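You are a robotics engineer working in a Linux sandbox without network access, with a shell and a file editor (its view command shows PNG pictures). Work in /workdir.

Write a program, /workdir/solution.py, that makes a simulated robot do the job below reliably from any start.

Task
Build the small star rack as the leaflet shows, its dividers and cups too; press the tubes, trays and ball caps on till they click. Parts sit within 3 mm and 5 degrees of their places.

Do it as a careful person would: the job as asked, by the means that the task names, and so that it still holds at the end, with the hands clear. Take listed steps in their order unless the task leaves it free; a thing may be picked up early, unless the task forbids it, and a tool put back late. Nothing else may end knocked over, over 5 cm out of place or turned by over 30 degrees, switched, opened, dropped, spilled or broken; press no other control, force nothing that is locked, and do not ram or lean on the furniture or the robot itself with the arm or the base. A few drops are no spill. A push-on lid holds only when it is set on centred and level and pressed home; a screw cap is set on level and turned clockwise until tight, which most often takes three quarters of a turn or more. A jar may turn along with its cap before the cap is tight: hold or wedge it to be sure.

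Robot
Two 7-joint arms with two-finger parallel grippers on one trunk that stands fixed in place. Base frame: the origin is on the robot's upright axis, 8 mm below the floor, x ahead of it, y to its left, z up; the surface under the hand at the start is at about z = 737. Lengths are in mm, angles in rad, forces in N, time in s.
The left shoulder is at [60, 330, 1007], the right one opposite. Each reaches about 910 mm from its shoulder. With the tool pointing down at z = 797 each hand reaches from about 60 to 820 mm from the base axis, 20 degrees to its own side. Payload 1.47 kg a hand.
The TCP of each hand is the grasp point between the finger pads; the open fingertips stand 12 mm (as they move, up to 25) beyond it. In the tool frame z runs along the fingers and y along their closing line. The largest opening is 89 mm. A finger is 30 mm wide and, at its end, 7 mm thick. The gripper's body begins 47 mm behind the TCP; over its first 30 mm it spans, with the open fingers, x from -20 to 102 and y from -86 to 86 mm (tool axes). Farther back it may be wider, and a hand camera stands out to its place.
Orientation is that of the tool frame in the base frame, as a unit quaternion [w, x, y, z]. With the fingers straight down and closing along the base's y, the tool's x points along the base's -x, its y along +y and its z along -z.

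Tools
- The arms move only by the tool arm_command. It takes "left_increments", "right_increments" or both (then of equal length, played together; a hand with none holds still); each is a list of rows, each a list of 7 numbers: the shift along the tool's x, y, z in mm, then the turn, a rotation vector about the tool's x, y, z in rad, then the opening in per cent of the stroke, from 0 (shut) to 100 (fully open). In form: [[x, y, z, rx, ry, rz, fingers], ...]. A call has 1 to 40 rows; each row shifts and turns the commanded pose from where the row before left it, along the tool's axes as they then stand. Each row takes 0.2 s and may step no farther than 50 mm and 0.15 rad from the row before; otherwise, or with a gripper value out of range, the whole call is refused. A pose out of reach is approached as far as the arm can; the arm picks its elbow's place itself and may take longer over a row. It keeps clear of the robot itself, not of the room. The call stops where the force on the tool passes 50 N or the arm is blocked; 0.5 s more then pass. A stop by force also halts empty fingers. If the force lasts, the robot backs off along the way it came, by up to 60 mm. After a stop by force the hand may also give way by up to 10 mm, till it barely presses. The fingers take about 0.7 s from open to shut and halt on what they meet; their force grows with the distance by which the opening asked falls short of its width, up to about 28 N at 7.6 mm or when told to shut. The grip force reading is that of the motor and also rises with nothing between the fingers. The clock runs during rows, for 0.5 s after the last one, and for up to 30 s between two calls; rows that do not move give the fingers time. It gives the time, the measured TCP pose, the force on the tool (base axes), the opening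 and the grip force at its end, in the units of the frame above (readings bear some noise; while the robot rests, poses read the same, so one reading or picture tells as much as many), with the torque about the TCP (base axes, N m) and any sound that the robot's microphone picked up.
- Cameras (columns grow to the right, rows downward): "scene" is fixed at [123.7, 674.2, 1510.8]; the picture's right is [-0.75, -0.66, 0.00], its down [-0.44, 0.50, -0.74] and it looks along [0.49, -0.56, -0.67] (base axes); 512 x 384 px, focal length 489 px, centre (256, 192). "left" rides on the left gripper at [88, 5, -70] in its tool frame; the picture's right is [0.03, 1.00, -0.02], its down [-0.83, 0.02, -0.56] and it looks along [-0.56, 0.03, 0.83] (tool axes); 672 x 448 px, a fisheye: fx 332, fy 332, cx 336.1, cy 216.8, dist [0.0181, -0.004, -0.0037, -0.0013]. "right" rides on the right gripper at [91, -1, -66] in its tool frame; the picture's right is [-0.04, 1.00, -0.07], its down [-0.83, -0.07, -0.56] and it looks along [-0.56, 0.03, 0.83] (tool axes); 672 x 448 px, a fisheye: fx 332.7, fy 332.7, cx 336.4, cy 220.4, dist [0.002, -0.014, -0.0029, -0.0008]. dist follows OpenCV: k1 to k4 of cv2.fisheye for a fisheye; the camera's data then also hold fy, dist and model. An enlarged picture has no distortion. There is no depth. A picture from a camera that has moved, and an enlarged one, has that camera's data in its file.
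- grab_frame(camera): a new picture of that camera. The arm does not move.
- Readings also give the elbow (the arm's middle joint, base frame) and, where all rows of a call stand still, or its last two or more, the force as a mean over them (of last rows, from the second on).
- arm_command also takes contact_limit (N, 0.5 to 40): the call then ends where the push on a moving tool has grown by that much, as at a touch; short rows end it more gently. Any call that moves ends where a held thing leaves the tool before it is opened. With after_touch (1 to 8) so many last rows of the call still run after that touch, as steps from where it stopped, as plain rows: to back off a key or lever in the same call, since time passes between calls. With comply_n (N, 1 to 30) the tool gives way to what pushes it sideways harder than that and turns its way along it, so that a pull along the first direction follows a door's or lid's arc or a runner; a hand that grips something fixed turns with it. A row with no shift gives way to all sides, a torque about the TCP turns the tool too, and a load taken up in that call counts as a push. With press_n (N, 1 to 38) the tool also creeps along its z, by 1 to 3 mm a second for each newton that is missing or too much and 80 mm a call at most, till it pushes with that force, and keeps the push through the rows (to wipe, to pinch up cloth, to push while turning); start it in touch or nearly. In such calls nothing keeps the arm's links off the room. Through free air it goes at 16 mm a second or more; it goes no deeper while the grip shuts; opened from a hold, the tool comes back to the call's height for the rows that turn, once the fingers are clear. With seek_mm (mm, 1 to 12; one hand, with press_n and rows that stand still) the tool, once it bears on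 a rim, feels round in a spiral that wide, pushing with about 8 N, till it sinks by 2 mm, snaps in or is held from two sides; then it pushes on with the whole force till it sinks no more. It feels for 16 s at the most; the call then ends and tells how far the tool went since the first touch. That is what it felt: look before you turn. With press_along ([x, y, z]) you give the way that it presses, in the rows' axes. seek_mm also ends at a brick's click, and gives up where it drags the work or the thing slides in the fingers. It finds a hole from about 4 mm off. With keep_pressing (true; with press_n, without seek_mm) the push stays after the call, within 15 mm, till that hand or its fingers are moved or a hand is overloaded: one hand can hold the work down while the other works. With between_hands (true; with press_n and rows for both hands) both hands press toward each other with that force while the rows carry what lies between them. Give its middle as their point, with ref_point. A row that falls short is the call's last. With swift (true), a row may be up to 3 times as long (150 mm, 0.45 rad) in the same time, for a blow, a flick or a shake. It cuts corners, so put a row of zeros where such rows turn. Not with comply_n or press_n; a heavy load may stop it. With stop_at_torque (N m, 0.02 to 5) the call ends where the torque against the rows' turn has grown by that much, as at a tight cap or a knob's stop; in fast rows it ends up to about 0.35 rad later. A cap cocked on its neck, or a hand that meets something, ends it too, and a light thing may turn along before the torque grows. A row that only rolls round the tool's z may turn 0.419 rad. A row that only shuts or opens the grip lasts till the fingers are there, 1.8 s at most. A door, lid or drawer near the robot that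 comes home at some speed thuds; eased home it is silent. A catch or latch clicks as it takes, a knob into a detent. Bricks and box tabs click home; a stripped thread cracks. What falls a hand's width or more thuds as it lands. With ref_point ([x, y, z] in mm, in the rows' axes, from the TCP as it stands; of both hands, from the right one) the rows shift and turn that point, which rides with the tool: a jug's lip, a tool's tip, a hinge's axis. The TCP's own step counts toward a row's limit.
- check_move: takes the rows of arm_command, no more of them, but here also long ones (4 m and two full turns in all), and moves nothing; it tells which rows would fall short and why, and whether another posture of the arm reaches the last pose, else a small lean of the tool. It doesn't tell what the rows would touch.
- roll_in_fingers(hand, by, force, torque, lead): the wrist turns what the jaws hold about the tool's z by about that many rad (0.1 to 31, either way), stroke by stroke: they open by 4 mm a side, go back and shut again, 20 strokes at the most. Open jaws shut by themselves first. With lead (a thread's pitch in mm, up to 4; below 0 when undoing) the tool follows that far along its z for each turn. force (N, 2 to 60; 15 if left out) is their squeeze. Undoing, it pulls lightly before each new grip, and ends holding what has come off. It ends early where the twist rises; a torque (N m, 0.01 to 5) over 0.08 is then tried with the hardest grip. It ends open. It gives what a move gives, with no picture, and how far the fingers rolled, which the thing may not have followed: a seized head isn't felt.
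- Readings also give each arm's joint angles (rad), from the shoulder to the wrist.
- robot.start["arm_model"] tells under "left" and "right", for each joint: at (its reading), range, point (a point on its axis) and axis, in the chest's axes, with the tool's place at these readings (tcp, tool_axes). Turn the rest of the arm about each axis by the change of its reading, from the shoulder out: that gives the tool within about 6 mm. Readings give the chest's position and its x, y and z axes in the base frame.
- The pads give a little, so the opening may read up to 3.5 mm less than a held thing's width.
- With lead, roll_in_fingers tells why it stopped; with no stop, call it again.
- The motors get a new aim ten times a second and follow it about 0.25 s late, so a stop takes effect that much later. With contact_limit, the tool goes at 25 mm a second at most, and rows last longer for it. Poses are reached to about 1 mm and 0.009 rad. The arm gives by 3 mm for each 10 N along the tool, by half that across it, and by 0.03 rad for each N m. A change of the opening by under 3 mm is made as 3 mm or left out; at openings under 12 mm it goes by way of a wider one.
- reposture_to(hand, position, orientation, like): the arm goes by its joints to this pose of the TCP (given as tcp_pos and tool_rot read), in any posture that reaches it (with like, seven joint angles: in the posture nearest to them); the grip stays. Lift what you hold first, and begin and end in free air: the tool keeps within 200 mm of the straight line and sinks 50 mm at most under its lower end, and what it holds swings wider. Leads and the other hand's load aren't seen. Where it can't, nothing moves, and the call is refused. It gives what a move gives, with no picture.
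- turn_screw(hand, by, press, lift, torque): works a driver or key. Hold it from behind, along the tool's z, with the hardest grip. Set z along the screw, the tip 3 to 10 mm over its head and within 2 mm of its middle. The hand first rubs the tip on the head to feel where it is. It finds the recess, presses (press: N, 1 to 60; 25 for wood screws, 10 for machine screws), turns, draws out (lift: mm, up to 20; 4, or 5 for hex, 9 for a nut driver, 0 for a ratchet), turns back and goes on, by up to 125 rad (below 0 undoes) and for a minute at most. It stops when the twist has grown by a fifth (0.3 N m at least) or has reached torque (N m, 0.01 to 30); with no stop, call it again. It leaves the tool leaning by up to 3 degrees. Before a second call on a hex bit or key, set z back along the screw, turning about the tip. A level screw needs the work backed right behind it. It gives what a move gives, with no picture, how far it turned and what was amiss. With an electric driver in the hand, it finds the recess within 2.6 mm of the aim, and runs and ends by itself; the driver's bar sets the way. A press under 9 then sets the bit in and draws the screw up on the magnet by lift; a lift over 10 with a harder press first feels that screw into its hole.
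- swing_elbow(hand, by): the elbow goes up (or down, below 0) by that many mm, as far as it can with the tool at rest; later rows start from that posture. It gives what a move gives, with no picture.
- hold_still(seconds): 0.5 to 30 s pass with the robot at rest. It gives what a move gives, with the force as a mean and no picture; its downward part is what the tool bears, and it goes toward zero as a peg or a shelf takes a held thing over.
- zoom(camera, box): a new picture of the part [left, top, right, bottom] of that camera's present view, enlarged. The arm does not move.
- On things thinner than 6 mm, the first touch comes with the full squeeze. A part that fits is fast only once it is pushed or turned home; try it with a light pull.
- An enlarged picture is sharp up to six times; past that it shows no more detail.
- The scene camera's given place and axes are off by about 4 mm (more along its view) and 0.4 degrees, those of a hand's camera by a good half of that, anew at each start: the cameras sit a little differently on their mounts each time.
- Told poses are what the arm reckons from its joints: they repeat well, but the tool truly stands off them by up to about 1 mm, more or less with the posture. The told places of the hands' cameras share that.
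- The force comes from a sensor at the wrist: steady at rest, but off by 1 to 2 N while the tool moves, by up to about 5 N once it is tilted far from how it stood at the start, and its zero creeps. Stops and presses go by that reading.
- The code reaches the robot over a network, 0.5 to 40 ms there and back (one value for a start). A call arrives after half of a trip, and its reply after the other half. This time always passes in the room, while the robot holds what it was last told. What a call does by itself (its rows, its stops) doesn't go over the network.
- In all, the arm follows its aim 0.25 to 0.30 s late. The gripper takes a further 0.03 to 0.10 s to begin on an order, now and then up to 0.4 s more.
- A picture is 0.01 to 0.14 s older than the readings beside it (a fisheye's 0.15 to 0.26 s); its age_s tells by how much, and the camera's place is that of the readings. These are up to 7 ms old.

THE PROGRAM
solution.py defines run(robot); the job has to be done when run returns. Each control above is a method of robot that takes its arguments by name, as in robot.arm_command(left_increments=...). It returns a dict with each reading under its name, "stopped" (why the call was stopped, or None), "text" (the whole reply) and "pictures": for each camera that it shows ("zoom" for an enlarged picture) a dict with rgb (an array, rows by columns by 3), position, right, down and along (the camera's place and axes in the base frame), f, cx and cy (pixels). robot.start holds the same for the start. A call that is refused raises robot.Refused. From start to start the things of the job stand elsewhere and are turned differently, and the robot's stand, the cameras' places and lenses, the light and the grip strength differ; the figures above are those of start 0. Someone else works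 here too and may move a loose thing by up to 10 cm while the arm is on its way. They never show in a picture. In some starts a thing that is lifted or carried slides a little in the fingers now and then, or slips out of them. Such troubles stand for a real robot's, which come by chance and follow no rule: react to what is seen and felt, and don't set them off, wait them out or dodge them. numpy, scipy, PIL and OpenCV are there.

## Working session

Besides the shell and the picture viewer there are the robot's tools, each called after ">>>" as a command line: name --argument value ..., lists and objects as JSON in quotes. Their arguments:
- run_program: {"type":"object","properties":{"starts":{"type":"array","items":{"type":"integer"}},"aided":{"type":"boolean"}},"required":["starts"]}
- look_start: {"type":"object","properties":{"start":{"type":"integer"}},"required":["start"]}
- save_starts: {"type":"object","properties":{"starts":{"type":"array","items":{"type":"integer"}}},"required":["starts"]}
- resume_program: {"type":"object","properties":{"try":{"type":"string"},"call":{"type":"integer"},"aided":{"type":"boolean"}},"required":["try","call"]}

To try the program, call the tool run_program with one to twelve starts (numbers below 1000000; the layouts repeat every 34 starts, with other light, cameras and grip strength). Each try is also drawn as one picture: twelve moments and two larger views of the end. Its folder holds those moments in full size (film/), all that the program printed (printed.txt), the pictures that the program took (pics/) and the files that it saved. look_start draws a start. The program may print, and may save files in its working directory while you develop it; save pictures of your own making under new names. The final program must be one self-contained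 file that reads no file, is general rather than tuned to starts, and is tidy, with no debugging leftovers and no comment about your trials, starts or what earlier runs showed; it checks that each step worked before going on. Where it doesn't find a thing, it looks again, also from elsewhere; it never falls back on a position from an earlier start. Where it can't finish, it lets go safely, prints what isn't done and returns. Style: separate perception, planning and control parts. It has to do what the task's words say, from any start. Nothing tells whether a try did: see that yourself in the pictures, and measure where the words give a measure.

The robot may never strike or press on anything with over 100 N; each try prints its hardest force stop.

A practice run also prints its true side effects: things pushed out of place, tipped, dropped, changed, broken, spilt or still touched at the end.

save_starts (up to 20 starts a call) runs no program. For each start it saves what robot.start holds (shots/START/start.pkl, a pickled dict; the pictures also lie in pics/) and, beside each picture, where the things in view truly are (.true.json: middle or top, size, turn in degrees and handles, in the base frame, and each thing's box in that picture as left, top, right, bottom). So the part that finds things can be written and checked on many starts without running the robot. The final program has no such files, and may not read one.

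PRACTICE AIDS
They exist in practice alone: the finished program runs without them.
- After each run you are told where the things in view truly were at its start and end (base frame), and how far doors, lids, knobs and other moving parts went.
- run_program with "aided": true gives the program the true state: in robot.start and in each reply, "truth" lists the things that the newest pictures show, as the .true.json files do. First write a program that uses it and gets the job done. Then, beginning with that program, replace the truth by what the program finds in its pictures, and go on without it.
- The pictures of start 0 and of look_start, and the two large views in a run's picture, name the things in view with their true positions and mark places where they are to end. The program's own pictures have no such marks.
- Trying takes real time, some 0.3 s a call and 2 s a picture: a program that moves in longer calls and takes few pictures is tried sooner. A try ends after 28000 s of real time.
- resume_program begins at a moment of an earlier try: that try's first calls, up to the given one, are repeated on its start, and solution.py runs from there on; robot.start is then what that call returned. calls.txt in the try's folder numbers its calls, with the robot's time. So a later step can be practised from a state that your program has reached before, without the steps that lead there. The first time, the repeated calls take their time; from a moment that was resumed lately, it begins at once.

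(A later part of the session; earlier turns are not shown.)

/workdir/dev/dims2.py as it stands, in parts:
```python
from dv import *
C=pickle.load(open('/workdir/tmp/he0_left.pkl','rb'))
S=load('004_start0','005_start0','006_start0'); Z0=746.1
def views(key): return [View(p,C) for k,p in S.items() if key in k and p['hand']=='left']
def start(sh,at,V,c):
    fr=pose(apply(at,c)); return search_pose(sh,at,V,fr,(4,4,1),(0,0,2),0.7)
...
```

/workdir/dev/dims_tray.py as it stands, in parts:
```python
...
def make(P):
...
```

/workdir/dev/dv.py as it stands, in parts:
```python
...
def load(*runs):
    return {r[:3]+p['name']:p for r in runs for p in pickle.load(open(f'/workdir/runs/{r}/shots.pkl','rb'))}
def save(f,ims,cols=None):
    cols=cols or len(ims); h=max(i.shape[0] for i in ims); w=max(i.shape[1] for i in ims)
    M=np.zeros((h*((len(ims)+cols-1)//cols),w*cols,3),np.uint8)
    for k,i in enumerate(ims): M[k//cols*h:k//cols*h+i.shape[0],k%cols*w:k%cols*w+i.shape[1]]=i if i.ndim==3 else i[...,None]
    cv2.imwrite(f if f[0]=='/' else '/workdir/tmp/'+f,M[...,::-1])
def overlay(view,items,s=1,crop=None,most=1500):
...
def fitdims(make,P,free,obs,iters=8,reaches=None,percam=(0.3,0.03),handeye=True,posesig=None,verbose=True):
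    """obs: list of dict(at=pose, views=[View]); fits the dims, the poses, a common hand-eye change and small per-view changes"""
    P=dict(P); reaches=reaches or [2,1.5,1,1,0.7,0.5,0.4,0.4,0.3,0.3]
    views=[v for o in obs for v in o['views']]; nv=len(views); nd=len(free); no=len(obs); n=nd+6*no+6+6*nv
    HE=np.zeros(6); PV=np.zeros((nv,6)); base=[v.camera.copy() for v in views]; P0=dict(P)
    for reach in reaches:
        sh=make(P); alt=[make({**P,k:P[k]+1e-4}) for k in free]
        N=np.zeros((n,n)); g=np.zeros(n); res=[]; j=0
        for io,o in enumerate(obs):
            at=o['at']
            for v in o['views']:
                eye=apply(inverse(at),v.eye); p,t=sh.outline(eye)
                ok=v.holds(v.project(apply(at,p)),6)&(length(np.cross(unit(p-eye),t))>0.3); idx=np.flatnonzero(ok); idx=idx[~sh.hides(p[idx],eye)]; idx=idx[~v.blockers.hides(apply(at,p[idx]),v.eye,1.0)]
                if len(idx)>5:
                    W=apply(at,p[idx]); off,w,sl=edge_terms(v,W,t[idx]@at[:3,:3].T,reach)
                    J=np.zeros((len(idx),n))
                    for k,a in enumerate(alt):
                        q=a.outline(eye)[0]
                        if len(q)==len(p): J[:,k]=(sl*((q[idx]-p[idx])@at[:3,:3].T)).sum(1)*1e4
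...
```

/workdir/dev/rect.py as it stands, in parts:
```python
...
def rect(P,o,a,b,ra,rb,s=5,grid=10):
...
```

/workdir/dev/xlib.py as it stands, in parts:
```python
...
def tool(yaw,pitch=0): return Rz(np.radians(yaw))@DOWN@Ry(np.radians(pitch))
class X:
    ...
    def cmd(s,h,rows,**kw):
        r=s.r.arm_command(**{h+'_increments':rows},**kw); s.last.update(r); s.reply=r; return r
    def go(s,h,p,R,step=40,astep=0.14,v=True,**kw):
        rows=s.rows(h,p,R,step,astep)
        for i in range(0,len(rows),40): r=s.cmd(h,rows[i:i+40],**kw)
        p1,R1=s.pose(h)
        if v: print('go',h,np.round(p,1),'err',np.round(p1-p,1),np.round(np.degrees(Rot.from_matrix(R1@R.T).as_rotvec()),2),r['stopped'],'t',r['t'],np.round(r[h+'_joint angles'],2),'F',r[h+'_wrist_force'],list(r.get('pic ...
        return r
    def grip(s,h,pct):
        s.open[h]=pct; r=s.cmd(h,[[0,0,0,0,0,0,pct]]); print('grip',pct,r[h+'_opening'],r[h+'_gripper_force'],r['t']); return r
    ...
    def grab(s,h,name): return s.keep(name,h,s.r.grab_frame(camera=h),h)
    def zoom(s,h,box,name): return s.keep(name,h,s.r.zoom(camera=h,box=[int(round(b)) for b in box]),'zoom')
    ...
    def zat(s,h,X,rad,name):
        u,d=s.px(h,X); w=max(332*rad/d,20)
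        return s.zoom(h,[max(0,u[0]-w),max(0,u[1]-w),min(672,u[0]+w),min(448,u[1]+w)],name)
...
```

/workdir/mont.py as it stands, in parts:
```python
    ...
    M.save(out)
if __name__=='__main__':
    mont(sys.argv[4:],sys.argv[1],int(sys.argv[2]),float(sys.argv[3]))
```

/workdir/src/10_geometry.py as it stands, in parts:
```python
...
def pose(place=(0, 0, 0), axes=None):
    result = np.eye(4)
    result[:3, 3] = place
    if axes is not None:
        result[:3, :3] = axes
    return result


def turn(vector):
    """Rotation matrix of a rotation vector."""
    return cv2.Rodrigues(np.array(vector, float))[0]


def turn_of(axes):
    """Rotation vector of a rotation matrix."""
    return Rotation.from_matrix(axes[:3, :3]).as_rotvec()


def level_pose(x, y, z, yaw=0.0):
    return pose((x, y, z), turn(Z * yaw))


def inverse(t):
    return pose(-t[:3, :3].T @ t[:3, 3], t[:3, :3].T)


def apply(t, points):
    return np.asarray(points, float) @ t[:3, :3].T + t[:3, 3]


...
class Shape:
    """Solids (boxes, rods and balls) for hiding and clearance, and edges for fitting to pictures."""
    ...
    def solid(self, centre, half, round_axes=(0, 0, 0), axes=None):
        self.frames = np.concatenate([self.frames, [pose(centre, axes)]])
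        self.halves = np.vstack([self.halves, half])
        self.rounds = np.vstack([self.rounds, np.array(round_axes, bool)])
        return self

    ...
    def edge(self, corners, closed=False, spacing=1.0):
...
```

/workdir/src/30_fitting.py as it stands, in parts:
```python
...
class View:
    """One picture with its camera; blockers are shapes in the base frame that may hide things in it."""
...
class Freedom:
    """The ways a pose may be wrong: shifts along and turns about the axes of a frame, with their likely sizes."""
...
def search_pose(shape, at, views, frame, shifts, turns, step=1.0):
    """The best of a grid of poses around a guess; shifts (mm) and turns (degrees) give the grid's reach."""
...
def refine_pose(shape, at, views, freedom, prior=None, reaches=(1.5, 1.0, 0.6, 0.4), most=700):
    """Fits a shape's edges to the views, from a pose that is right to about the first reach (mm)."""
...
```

View /workdir/tmp/a.png

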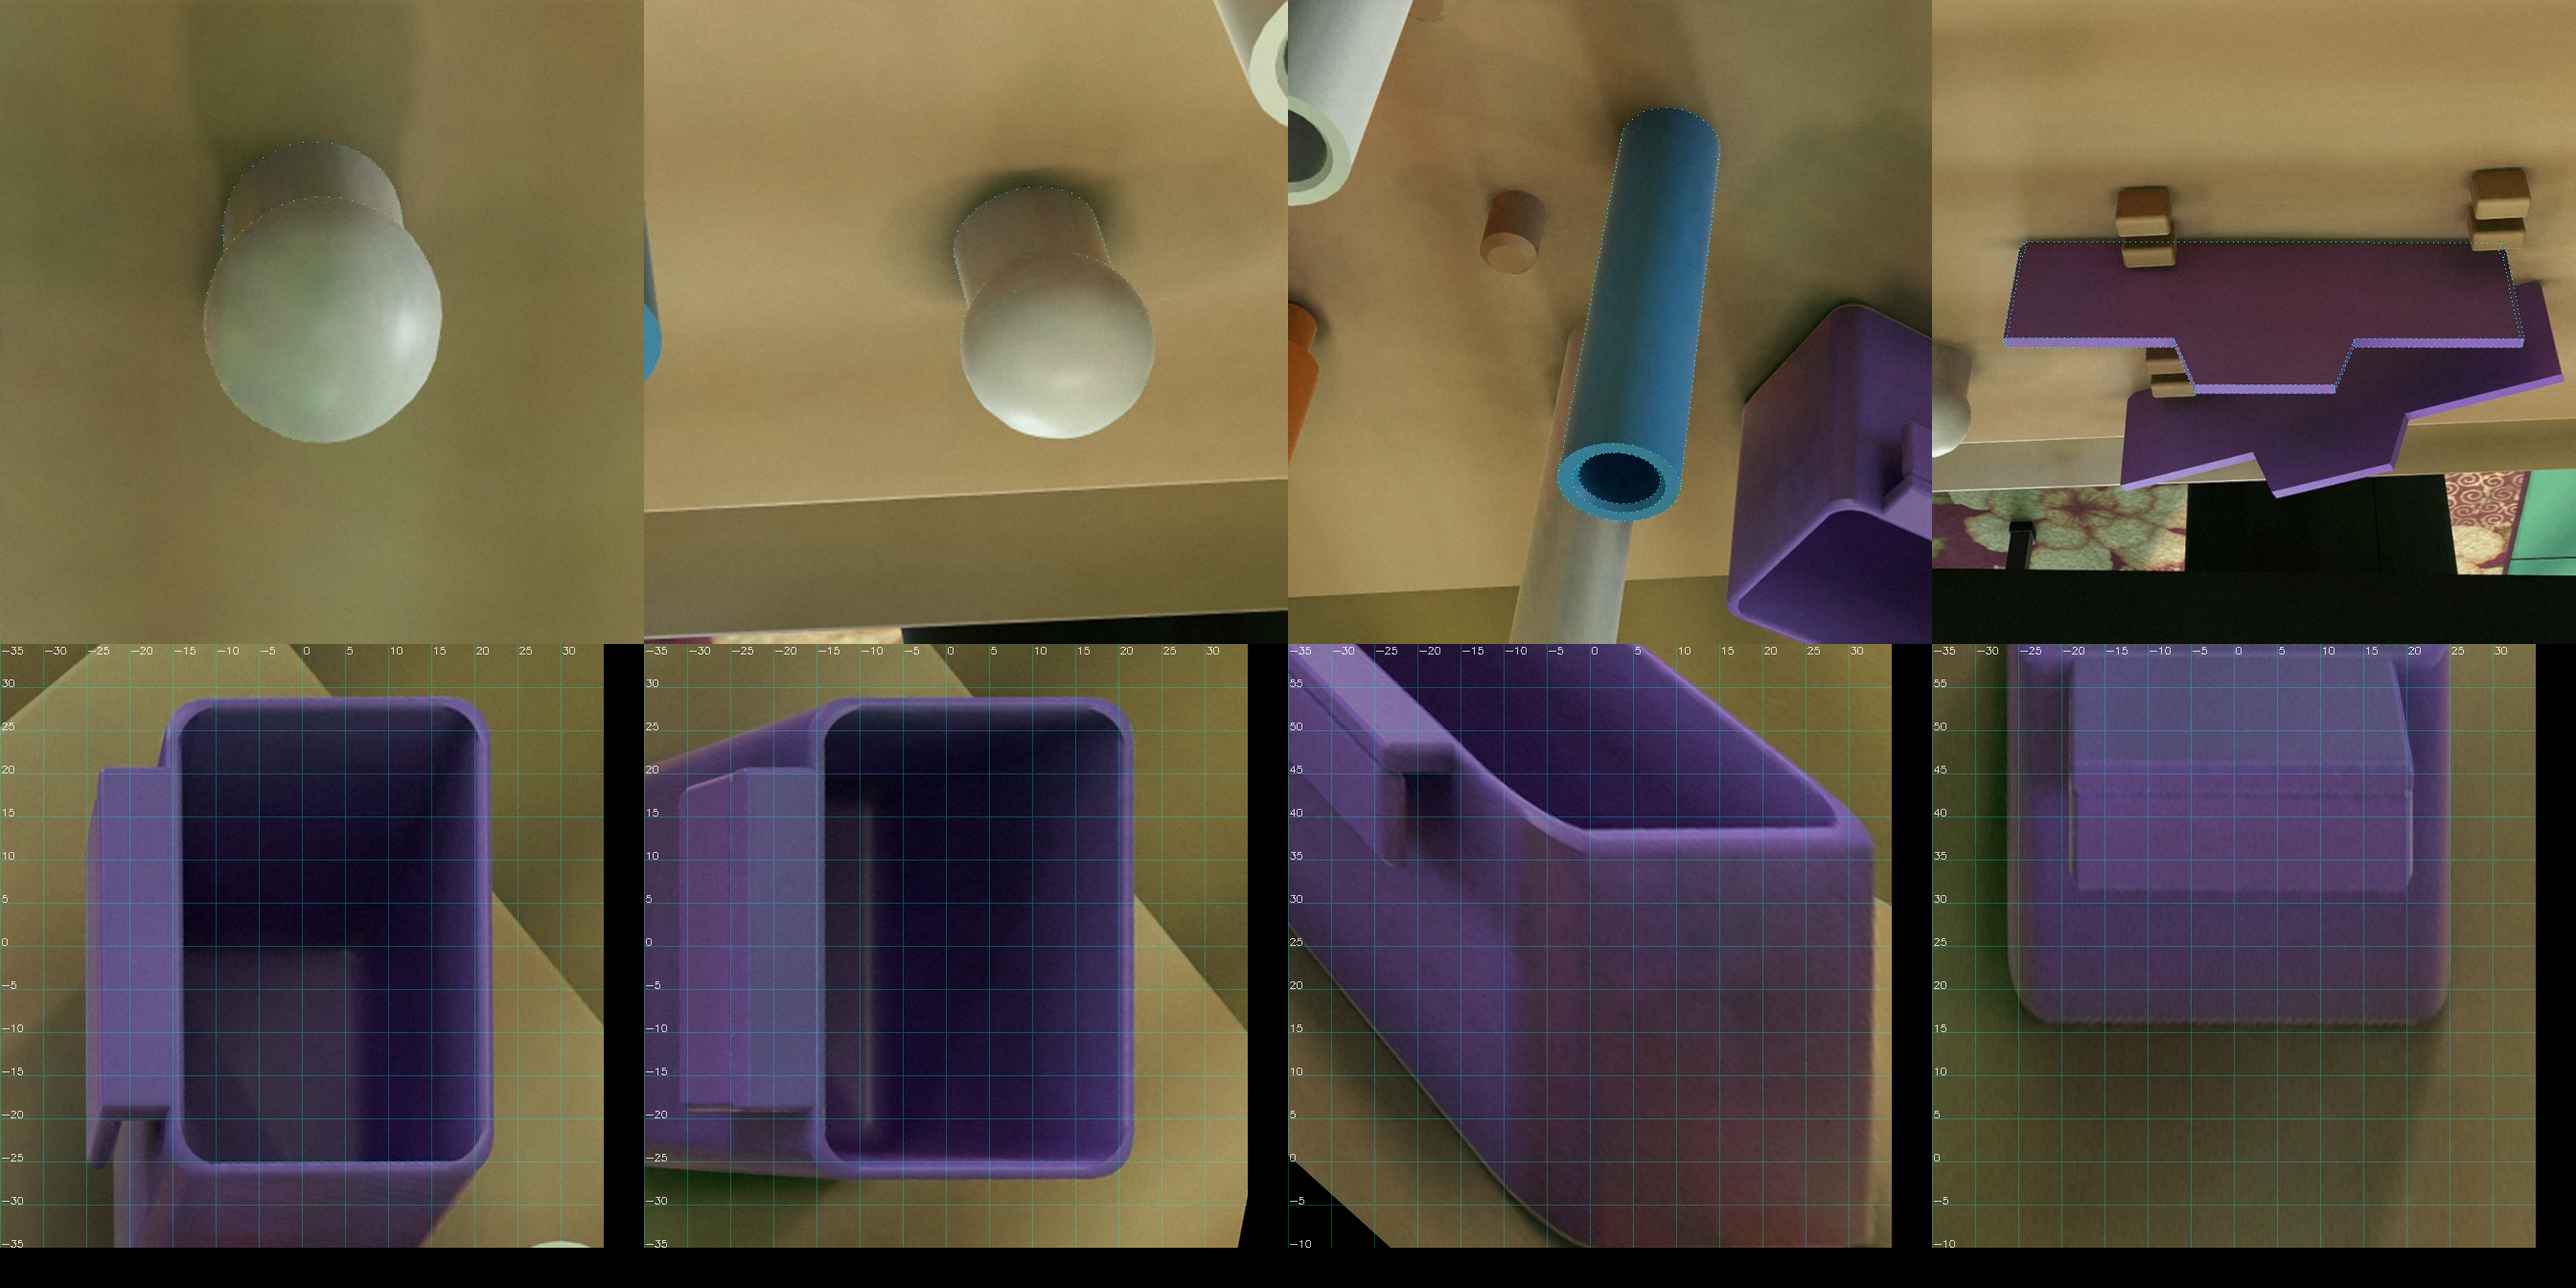

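```bash
cd /workdir/dev; cat > dims3.py <<'E'
from dv import *
C=pickle.load(open('/workdir/tmp/he0_left.pkl','rb'))
S=load('004_start0','005_start0','006_start0'); Z0=746.1
def views(key): return [View(p,C) for k,p in S.items() if key in k and p['hand']=='left']
def rounded(a,b,r,z,n=4):
    out=[]
    for k,(sx,sy) in enumerate(((1,1),(-1,1),(-1,-1),(1,-1))):
        for t in np.linspace(0,np.pi/2,n): out.append((sx*(a-r)+r*np.cos(t+k*np.pi/2),sy*(b-r)+r*np.sin(t+k*np.pi/2),z))
    return out
def cup(P):
    g=P.get; s=Shape(); a,b,r=g('a'),g('b'),g('r')
    s.edge(rounded(a,b,r,g('zo')),True,1.1).edge(rounded(g('ai'),g('bi'),g('ri'),g('zi')),True,1.1).edge(rounded(g('ab'),g('bb'),r,g('zb')),True,1.1)
    for sx,sy in itertools.product((-1,1),(-1,1)): s.flanks.append((np.array([sx*(a-r),sy*(b-r),2]),np.array([sx*(a-r),sy*(b-r),44]),r))
    for q in (-1,1): s.box((q*17.1,q*18.9),(-24,24),(0,45.5)).box((-15,15),(q*26.1,q*27.9),(0,45.5))
    s.box((-17,17),(-26,26),(0,2))
    h,w=g('h'),g('w')
    s.box((-19,-h),(-w,w),(43,g('zt'))).box((-g('hl'),-g('hi')),(-w,w),(g('zl'),43))
    s.edge([(-20,-w,g('zt')),(-h,-w,g('zt')),(-h,w,g('zt')),(-20,w,g('zt'))],spacing=1.1)
    s.edge([(-g('hl'),-w,43),(-g('hl'),-w,g('zl')),(-g('hl'),w,g('zl')),(-g('hl'),w,43)],spacing=1.1)
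    for q in (-1,1): s.edge([(-g('hi'),q*w,g('zl')),(-g('hi'),q*w,g('zu')),(-19.5,q*w,g('zu'))],spacing=1.1)
    return s
P=dict(a=19,b=28,r=5,zo=45.5,ai=17.2,bi=26.2,ri=3.5,zi=45.5,ab=19,bb=28,zb=0.3,h=26.6,w=20,zt=46,hl=26.6,hi=24,zl=32,zu=43)
V=views('cup'); at=level_pose(410,310,Z0,56*DEG)@pose((2.5,0.5,0)); at=search_pose(cup(P),at,V,at,(3,3,0),(0,0,2),0.5); obs=[dict(at=at,views=V)]
P,_,_=fitdims(cup,P,list(P),obs,handeye=False,posesig=[3,3,.001,.001,.001,.05],reaches=[1,1,.8,.6,.6,.5,.4,.3,.3])
ims=[overlay(V[i],[(cup(P),obs[0]['at'])]) for i in (2,3,4)]
from rect import rect
def fix(p):
    v=View(p,C); return dict(p,position=v.eye,right=v.camera[:3,0],down=v.camera[:3,1],along=v.camera[:3,2])
T=level_pose(631.88,-15.19,746.11,98.48*DEG); R=T[:3,:3]
ims+=[rect(fix(S['004tray3_0']),apply(T,(-86.5,0,0)),R[:,1],R[:,2],(-45,-5),(25,65),16,2),rect(fix(S['005tray0']),apply(T,(0,0,44)),R[:,0],R[:,1],(-20,20),(30,70),16,2),rect(fix(S['004tray1']),apply(T,(0,-53.5,0)),R[:,0],R[:,2],(-20,20),(12,52),16,2)]
save('a.png',[cv2.resize(i,(560,560),interpolation=cv2.INTER_AREA) for i in ims],3)
E
time python3 dims3.py
```

```text
rms [0.76 0.55 0.61 0.63 0.58 0.63 0.52]
a=18.94(0.02) b=28.03(0.03) r=4.84(0.02) zo=45.19(0.19) ai=17.20(0.02) bi=26.38(0.03) ri=3.50(0.11) zi=45.55(0.19) ab=19.03(0.05) bb=28.16(0.05) zb=1.59(0.24) h=26.62(0.04) w=19.98(0.04) zt=45.25(0.20) hl=25.94(0.08) hi=24.03(0.09) zl=31.13(0.24) zu=42.83(0.25)
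handeye [-0.  0.  0.] [ 0. -0.  0.] perview rms [0.28 0.43 0.39] [0.02 0.02 0.01]
pose [411.29 313.87 746.1 ] [ 0.12  0.01 56.23]
real	0m1.637s
user	0m2.772s
sys	0m0.159s
```

View /workdir/tmp/a.png

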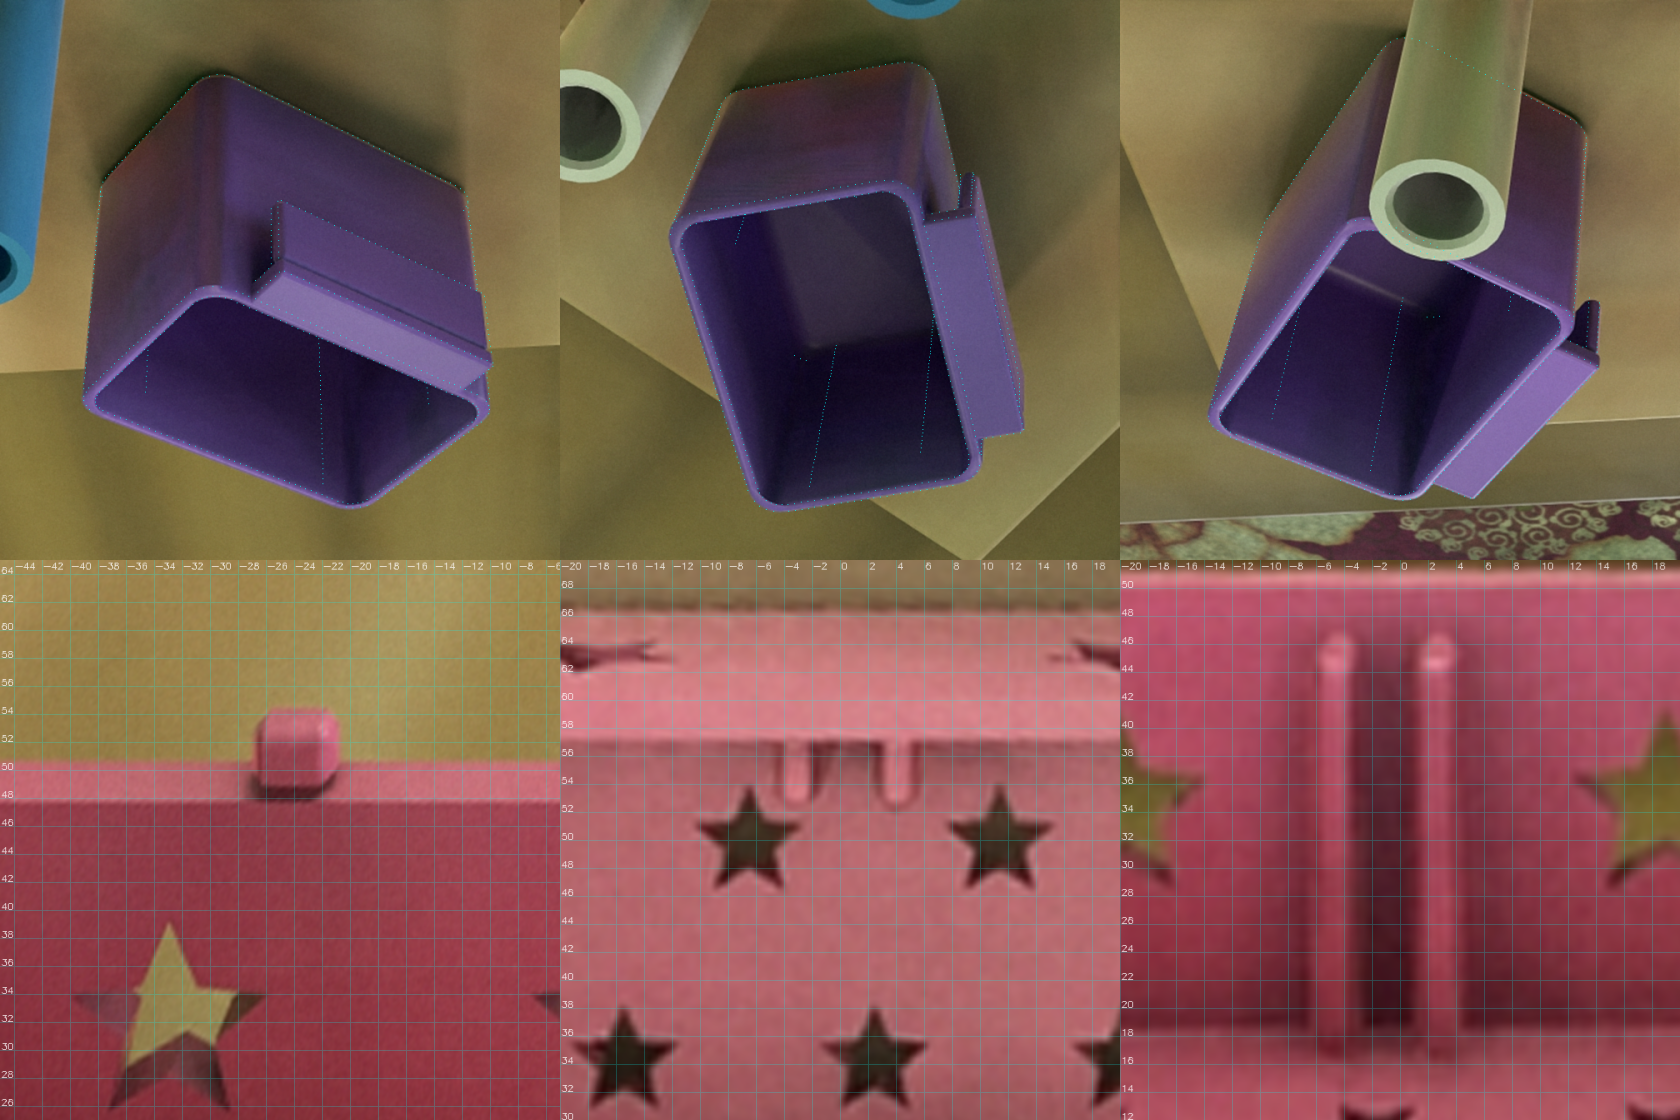

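```bash
cd /workdir/dev; cat > dims4.py <<'E'
from dv import *
C=pickle.load(open('/workdir/tmp/he0_left.pkl','rb'))
S=load('006_start0')
def tip(w): return 12+np.sqrt(55**2-(35.465-(88.8-w)/2)**2)-42.04
def rr(a,z0,z1,r,y,n=5):
    out=[]
    for k,(cx,cz) in enumerate(((a-r,z1-r),(r-a,z1-r),(r-a,z0+r),(a-r,z0+r))):
        for t in np.linspace(0,np.pi/2,n): out.append((cx+r*np.cos(t+k*np.pi/2),y,cz+r*np.sin(t+k*np.pi/2)))
    return out
def finger(P,w=88.8):
    g=P.get; s=Shape(); t=tip(w)-12
    for q in (-1,1):
        y=lambda k:q*(w/2+g(k))
        s.edge(rr(g('pa'),t+g('p0'),t+g('p1'),g('pr'),y('py')),True,1.13)
        s.edge(rr(g('a'),t-34,t+g('z1'),g('r'),y('y0'))[:10]+[(-g('a'),y('y0'),t-28)],spacing=1.13).edge([(g('a'),y('y0'),t-28),(g('a'),y('y0'),t+g('z1')-g('r'))],spacing=1.13)
        s.edge(rr(g('a'),t-34,t+g('z1'),g('r'),y('y1'))[:10]+[(-g('a'),y('y1'),t-28)],spacing=1.13).edge([(g('a'),y('y1'),t-28),(g('a'),y('y1'),t+g('z1')-g('r'))],spacing=1.13)
        s.flanks.append((np.array([g('a')-g('r'),y('y0'),t+g('z1')-g('r')]),np.array([g('a')-g('r'),y('y1'),t+g('z1')-g('r')]),g('r')))
        s.box((-g('a'),g('a')),(y('y0'),y('y1')),(t-30,t+g('z1')-g('r'))).box((-g('a')+g('r'),g('a')-g('r')),(y('y0'),y('y1')),(t-30,t+g('z1')))
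        for sx in (-1,1): s.solid((sx*(g('a')-g('r')),(y('y0')+y('y1'))/2,t+g('z1')-g('r')),(g('r'),g('r'),abs(y('y1')-y('y0'))/2),(1,1,0),turn(X*np.pi/2))
        s.box((-g('pa'),g('pa')),(y('py'),y('y0')),(t+g('p0')+3,t+g('p1')-3)).box((-g('pa')+3,g('pa')-3),(y('py'),y('y0')),(t+g('p0'),t+g('p1')))
    return s
P=dict(pa=15,p0=-30,p1=11.5,pr=4,py=0,a=15.5,z1=12,r=4,y0=2,y1=6.5)
if __name__=='__main__':
    p=S['006own100']; v=View(p,C); at=pose(p['tcp'],p['R']); v.rgb=(255*(v.rgb/255.)**0.5).astype(np.uint8)
    im=overlay(v,[(finger(P),at)],3); save('a.png',[im[1000*0+450:1200,:600],im[450:1200,-600:]])
E
time python3 dims4.py
```

```text
real	0m0.456s
user	0m0.562s
sys	0m0.064s
```

View /workdir/tmp/a.png

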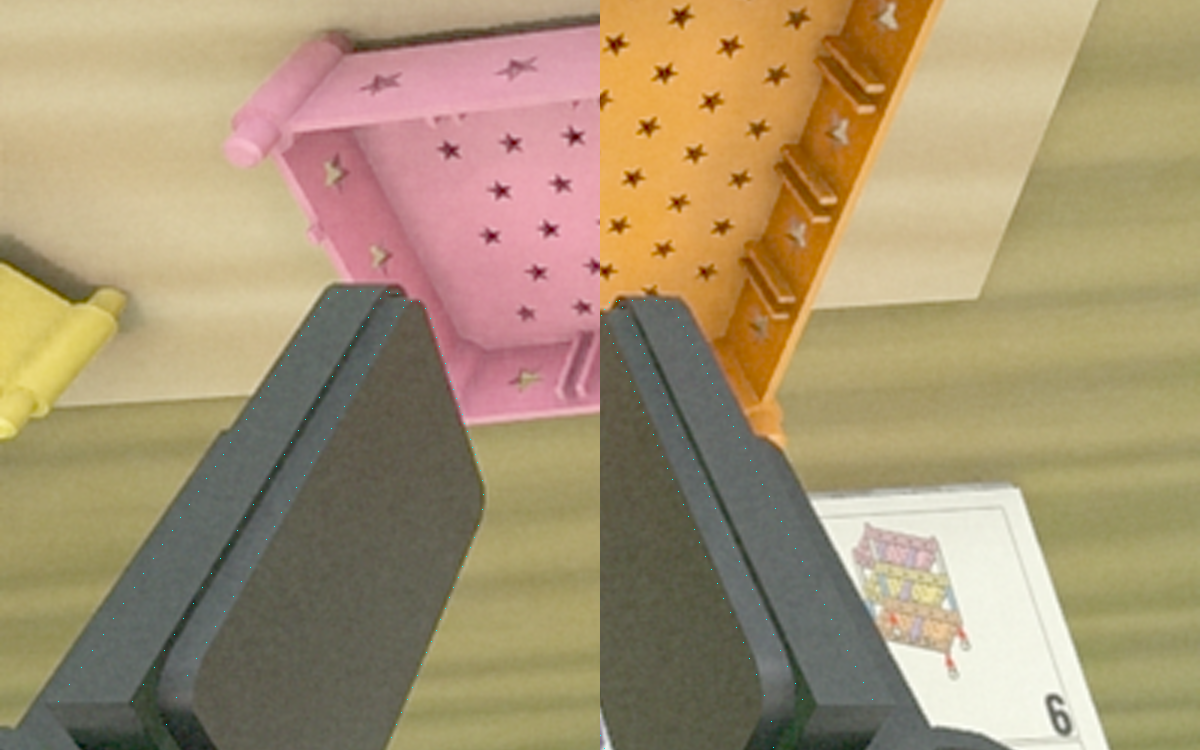

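```bash
cd /workdir/dev; cat > dims5.py <<'E'
from dims4 import *
def qR(q): return Rotation.from_quat([q[1],q[2],q[3],q[0]]).as_matrix()
V=[];sh=finger(P);keys=[]
for s in range(20):
    d=pickle.load(open(f'/workdir/shots/{s}/start.pkl','rb'))
    for h in ('left','right'):
        v=View(d['pictures'][h]); T=pose(d[h+'_tcp_pos'],qR(d[h+'_tool_rot'])); v.camera=v.told=inverse(T)@v.told
        a=search_pose(sh,np.eye(4),[v],np.eye(4),(6,6,6),(0,0,0),0.6)
        f=refine_pose(sh,a,[v],Freedom(pose(v.eye),[2]*3,[.2]*3),np.eye(4),reaches=(.8,.6,.4))
        v.camera=inverse(f.at)@v.told; V.append(v); keys.append((s,h,d[h+'_opening'],f.support))
E0=np.array([np.r_[v.camera[:3,3]-v.told[:3,3],turn_of(v.camera[:3,:3]@v.told[:3,:3].T)/DEG] for v in V])
print(E0.mean(0),E0.std(0)); print(np.array([k[3] for k in keys]),set(k[2] for k in keys))
obs=[dict(at=np.eye(4),views=V)]
P2,_,PV=fitdims(finger,P,[k for k in P],obs,handeye=False,posesig=[1e-4]*6,percam=(0.7,0.15),reaches=[.6,.5,.4,.4,.3,.3])
E1=np.array([np.r_[v.camera[:3,3]-v.told[:3,3],turn_of(v.camera[:3,:3]@v.told[:3,:3].T)/DEG] for v in V])
print(E1.mean(0),E1.std(0)); print(E1[:2]); c=V[0].told@C; print('from trays',c[:3,3]-V[0].told[:3,3],turn_of(c[:3,:3]@V[0].told[:3,:3].T)/DEG)
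print(np.array([v.told[:3,3] for v in V]).min(0),np.array([v.told[:3,3] for v in V]).max(0))
for o in (100,75,50,35,25):
    p=S['006own%d'%o]; v=View(p); v.camera=V[0].camera; f=refine_pose(finger(P2,p['opening']),np.eye(4),[v],Freedom(np.eye(4),[2]*3,[.01]*3),reaches=(.8,.6,.4)); print(o,f.at[:3,3],f.support)
    fitdims(lambda Q:finger(Q,p['opening']),P2,list(P),[dict(at=np.eye(4),views=[v])],handeye=False,posesig=[1e-4]*6,percam=(1e-3,1e-3),reaches=[.4,.3,.3]) if o==100 else None
E
time python3 dims5.py
```

```text
[-1.15 -0.88  0.85 -0.01 -0.05  0.02] [2.4  1.28 2.32 0.12 0.05 0.09]
[0.67 0.67 0.68 0.72 0.68 0.65 0.64 0.67 0.68 0.72 0.69 0.71 0.64 0.66 0.59 0.72 0.7  0.65 0.7  0.7  0.69 0.67 0.61 0.69 0.7  0.66 0.64 0.66 0.67 0.69 0.63 0.66 0.7
 0.66 0.66 0.67 0.65 0.73 0.64 0.63] {88.8, 89.0, 88.7, 88.9}
rms [0.28 0.23 0.35 0.25 0.25 0.3  0.25 0.25 0.24 0.24 0.31 0.32 0.24 0.24 0.37 0.25 0.27 0.24 0.25 0.23 0.32 0.35 0.3  0.31 0.24 0.25 0.28 0.26 0.31 0.29 0.29 0.32 0.3
 0.25 0.28 0.23 0.23 0.18 0.27 0.34]
pa=14.38(0.03) p0=-30.02(0.14) p1=10.84(0.16) pr=2.62(0.17) py=-0.26(0.06) a=15.74(0.11) z1=12.26(0.27) r=4.19(0.32) y0=1.75(0.09) y1=6.58(0.11)
handeye [ 0. -0. -0.] [ 0. -0. -0.] perview rms [0.06 0.04 0.07] [0.01 0.02 0.02]
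pose [ 0. -0. -0.] [-0. -0. -0.]
[-1.15 -0.87  0.85 -0.01 -0.04  0.02] [2.4  1.27 2.3  0.13 0.05 0.1 ]
[[-1.55 -2.18  2.3   0.06 -0.11  0.06]
 [-3.96 -0.31  1.68  0.05 -0.1  -0.11]]
from trays [-0.43 -1.16  0.63] [ 0.08 -0.11  0.23]
[ 83.4  -5.7 -70. ] [ 94.1    6.74 -62.8 ]
100 [-0.38  0.07  0.48] 0.7884494066238403
rms [0.36]
pa=14.43(0.12) p0=-30.15(0.16) p1=10.91(0.25) pr=2.68(0.76) py=-0.48(0.06) a=15.28(0.62) z1=12.64(0.95) r=3.86(1.13) y0=1.77(0.40) y1=6.77(0.45)
handeye [-0. -0. -0.] [ 0. -0.  0.] perview rms [0. 0. 0.] [0. 0. 0.]
pose [-0.  0.  0.] [-0. -0. -0.]
75 [-0.25  0.08  0.31] 0.8433275818824768
50 [ 0.1   0.12 -0.19] 0.8252583742141724
35 [ 0.52  0.13 -0.88] 0.7682487964630127
25 [ 0.85  0.14 -1.26] 0.7688637971878052
real	0m4.806s
user	0m8.635s
sys	0m0.494s
```

```bash
cd /workdir/dev; python3 - <<'E'
s=open('dv.py').read()
s=s.replace("        sh=make(P); alt=[make({**P,k:P[k]+1e-4}) for k in free]\n","")
s=s.replace("            at=o['at']\n","            at=o['at']; mk=o.get('make',make); sh=mk(P); alt=[mk({**P,k:P[k]+1e-4}) for k in free]\n")
open('dv.py','w').write(s)
E
cat > x1.py <<'E'
def run(robot):
    x=X(robot)
    T=[t for t in robot.start['truth'] if t['name'].startswith('pink')][0]; c=np.array(T['centre'])+[0,0,10]
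    for h,o,sg in (('left','right',1),('right','left',-1)):
        x.go(o,[400,-sg*450,1050],tool(0),v=False)
        x.go(h,c+[-60,0,200],tool(0),v=False)
        for op in (100,60,25,100):
            x.grip(h,op); x.cmd(h,[[0,0,0,0,0,0,op]]*2); x.zoom(h,[136,150,536,448],h+'own%d'%op); x.grab(h,h+'fish%d'%op)
        for k,(yaw,pitch) in enumerate([(0,0),(0,-25),(70,0),(140,0),(180,25),(210,0),(280,0),(140,10),(0,10)]):
            x.go(h,c+[-30,0,150],tool(sg*yaw,pitch),v=False); x.cmd(h,[[0,0,0,0,0,0,100]]*2); x.grab(h,h+'tray%d'%k)
            if k<2: x.zat(h,c,120,h+'ztray%d'%k)
    x.save()
E
cd ..; cat dev/xlib.py dev/x1.py > solution.py
```

```text
(no output)
```

>>> run_program --starts '[5,12]' --aided true

```text
start 5: the program ran to its end; ended at 96 s after 94 calls; force stops 0; side effects: none; picture: runs/007_start5/film.png
truly, at the start (base frame, mm): pink star tray middle [576.0, 120.0, 773.0], turned -90.0 degrees; purple divider middle [412.0, 156.0, 765.0], turned -24.0 degrees; purple divider middle [335.0, 147.0, 765.0], turned -7.0 degrees; purple divider middle [420.0, 26.0, 765.0], turned 178.0 degrees; purple divider middle [356.0, 1.0, 765.0], turned 148.0 degrees; purple hanging cup middle [392.0, 339.0, 766.0], turned -179.0 degrees; purple hanging cup middle [322.0, -213.0, 766.0], turned 98.0 degrees; yellow star tray middle [589.0, 350.0, 773.0], turned -1.0 degrees; orange star tray middle [593.0, -219.0, 773.0], turned -53.0 degrees; white tube middle [462.0, 253.0, 778.0], turned 171.0 degrees; white tube middle [429.0, -256.0, 778.0], turned -115.0 degrees; white tube middle [455.0, 391.0, 778.0], turned -91.0 degrees; white tube middle [416.0, -210.0, 778.0], turned 176.0 degrees; blue tube middle [451.0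, -101.0, 778.0], turned -39.0 degrees; blue tube middle [429.0, -147.0, 778.0], turned 49.0 degrees; blue tube middle [466.0, 439.0, 778.0], turned 122.0 degrees
truly, at the end (base frame, mm): pink star tray middle [576.0, 120.0, 773.0], turned -90.0 degrees; purple divider middle [412.0, 156.0, 765.0], turned -24.0 degrees; purple divider middle [335.0, 147.0, 765.0], turned -7.0 degrees; purple divider middle [420.0, 26.0, 765.0], turned 178.0 degrees; purple divider middle [356.0, 1.0, 765.0], turned 148.0 degrees; purple hanging cup middle [392.0, 339.0, 766.0], turned -179.0 degrees; purple hanging cup middle [322.0, -213.0, 766.0], turned 98.0 degrees; yellow star tray middle [589.0, 350.0, 773.0], turned -1.0 degrees; orange star tray middle [593.0, -219.0, 773.0], turned -53.0 degrees; white tube middle [462.0, 253.0, 778.0], turned 171.0 degrees; white tube middle [429.0, -256.0, 778.0], turned -115.0 degrees; white tube middle [455.0, 391.0, 778.0], turned -91.0 degrees; white tube middle [416.0, -210.0, 778.0], turned 176.0 degrees; blue tube middle [451.0, -101.0, 778.0], turned -39.0 degrees; blue tube middle [429.0, -147.0, 778.0], turned 49.0 degrees; blue tube middle [466.0, 439.0, 778.0], turned 122.0 degrees
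grip 100 88.8 0.1 3.9
grip 60 52.8 0.2 6.5
grip 25 22.1 0.2 9.0
grip 100 88.8 0.1 11.5
grip 100 88.8 0.1 54.6
grip 60 52.8 0.1 57.0
grip 25 22.1 0.0 59.5
grip 100 88.8 0.1 62.6

start 12: the program ran to its end; ended at 94 s after 94 calls; force stops 0; side effects: none; picture: runs/007_start12/film.png
truly, at the start (base frame, mm): pink star tray middle [570.0, 30.0, 770.0], turned -118.0 degrees; purple divider middle [399.0, 81.0, 761.0], turned -179.0 degrees; purple divider middle [360.0, 63.0, 761.0], turned 178.0 degrees; purple divider middle [400.0, -69.0, 761.0], turned -180.0 degrees; purple divider middle [350.0, -69.0, 761.0], turned -180.0 degrees; purple hanging cup middle [369.0, 296.0, 763.0], turned 179.0 degrees; purple hanging cup middle [348.0, -365.0, 763.0], turned 38.0 degrees; yellow star tray middle [587.0, -202.0, 770.0], turned 165.0 degrees; orange star tray middle [575.0, 284.0, 770.0], turned -83.0 degrees; white tube middle [440.0, 237.0, 775.0], turned 106.0 degrees; white tube middle [422.0, -208.0, 775.0], turned 86.0 degrees; white tube middle [443.0, 288.0, 775.0], turned -37.0 degrees; white tube middle [417.0, -253.0, 775.0], turned -120.0 degrees; blue tube middle [420.0, -348.0, 775.0], turned -126.0 degrees; blue tube middle [436.0, 339.0, 775.0], turned -106.0 degrees; blue tube middle [419.0, -299.0, 775.0], turned -113.0 degrees
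truly, at the end (base frame, mm): pink star tray middle [570.0, 30.0, 770.0], turned -118.0 degrees; purple divider middle [399.0, 81.0, 761.0], turned -179.0 degrees; purple divider middle [360.0, 63.0, 761.0], turned 178.0 degrees; purple divider middle [400.0, -69.0, 761.0], turned -180.0 degrees; purple divider middle [350.0, -69.0, 761.0], turned -180.0 degrees; purple hanging cup middle [369.0, 296.0, 763.0], turned 179.0 degrees; purple hanging cup middle [348.0, -365.0, 763.0], turned 38.0 degrees; yellow star tray middle [587.0, -202.0, 770.0], turned 165.0 degrees; orange star tray middle [575.0, 284.0, 770.0], turned -83.0 degrees; white tube middle [440.0, 237.0, 775.0], turned 106.0 degrees; white tube middle [422.0, -208.0, 775.0], turned 86.0 degrees; white tube middle [443.0, 288.0, 775.0], turned -37.0 degrees; white tube middle [417.0, -253.0, 775.0], turned -120.0 degrees; blue tube middle [420.0, -348.0, 775.0], turned -126.0 degrees; blue tube middle [436.0, 339.0, 775.0], turned -106.0 degrees; blue tube middle [419.0, -299.0, 775.0], turned -113.0 degrees
grip 100 88.8 0.1 4.4
grip 60 52.8 0.1 6.8
grip 25 22.0 0.0 9.2
grip 100 88.8 0.2 11.7
grip 100 88.8 0.1 52.5
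grip 60 52.8 0.1 55.1
grip 25 22.0 0.0 57.6
grip 100 88.8 0.0 60.3
```

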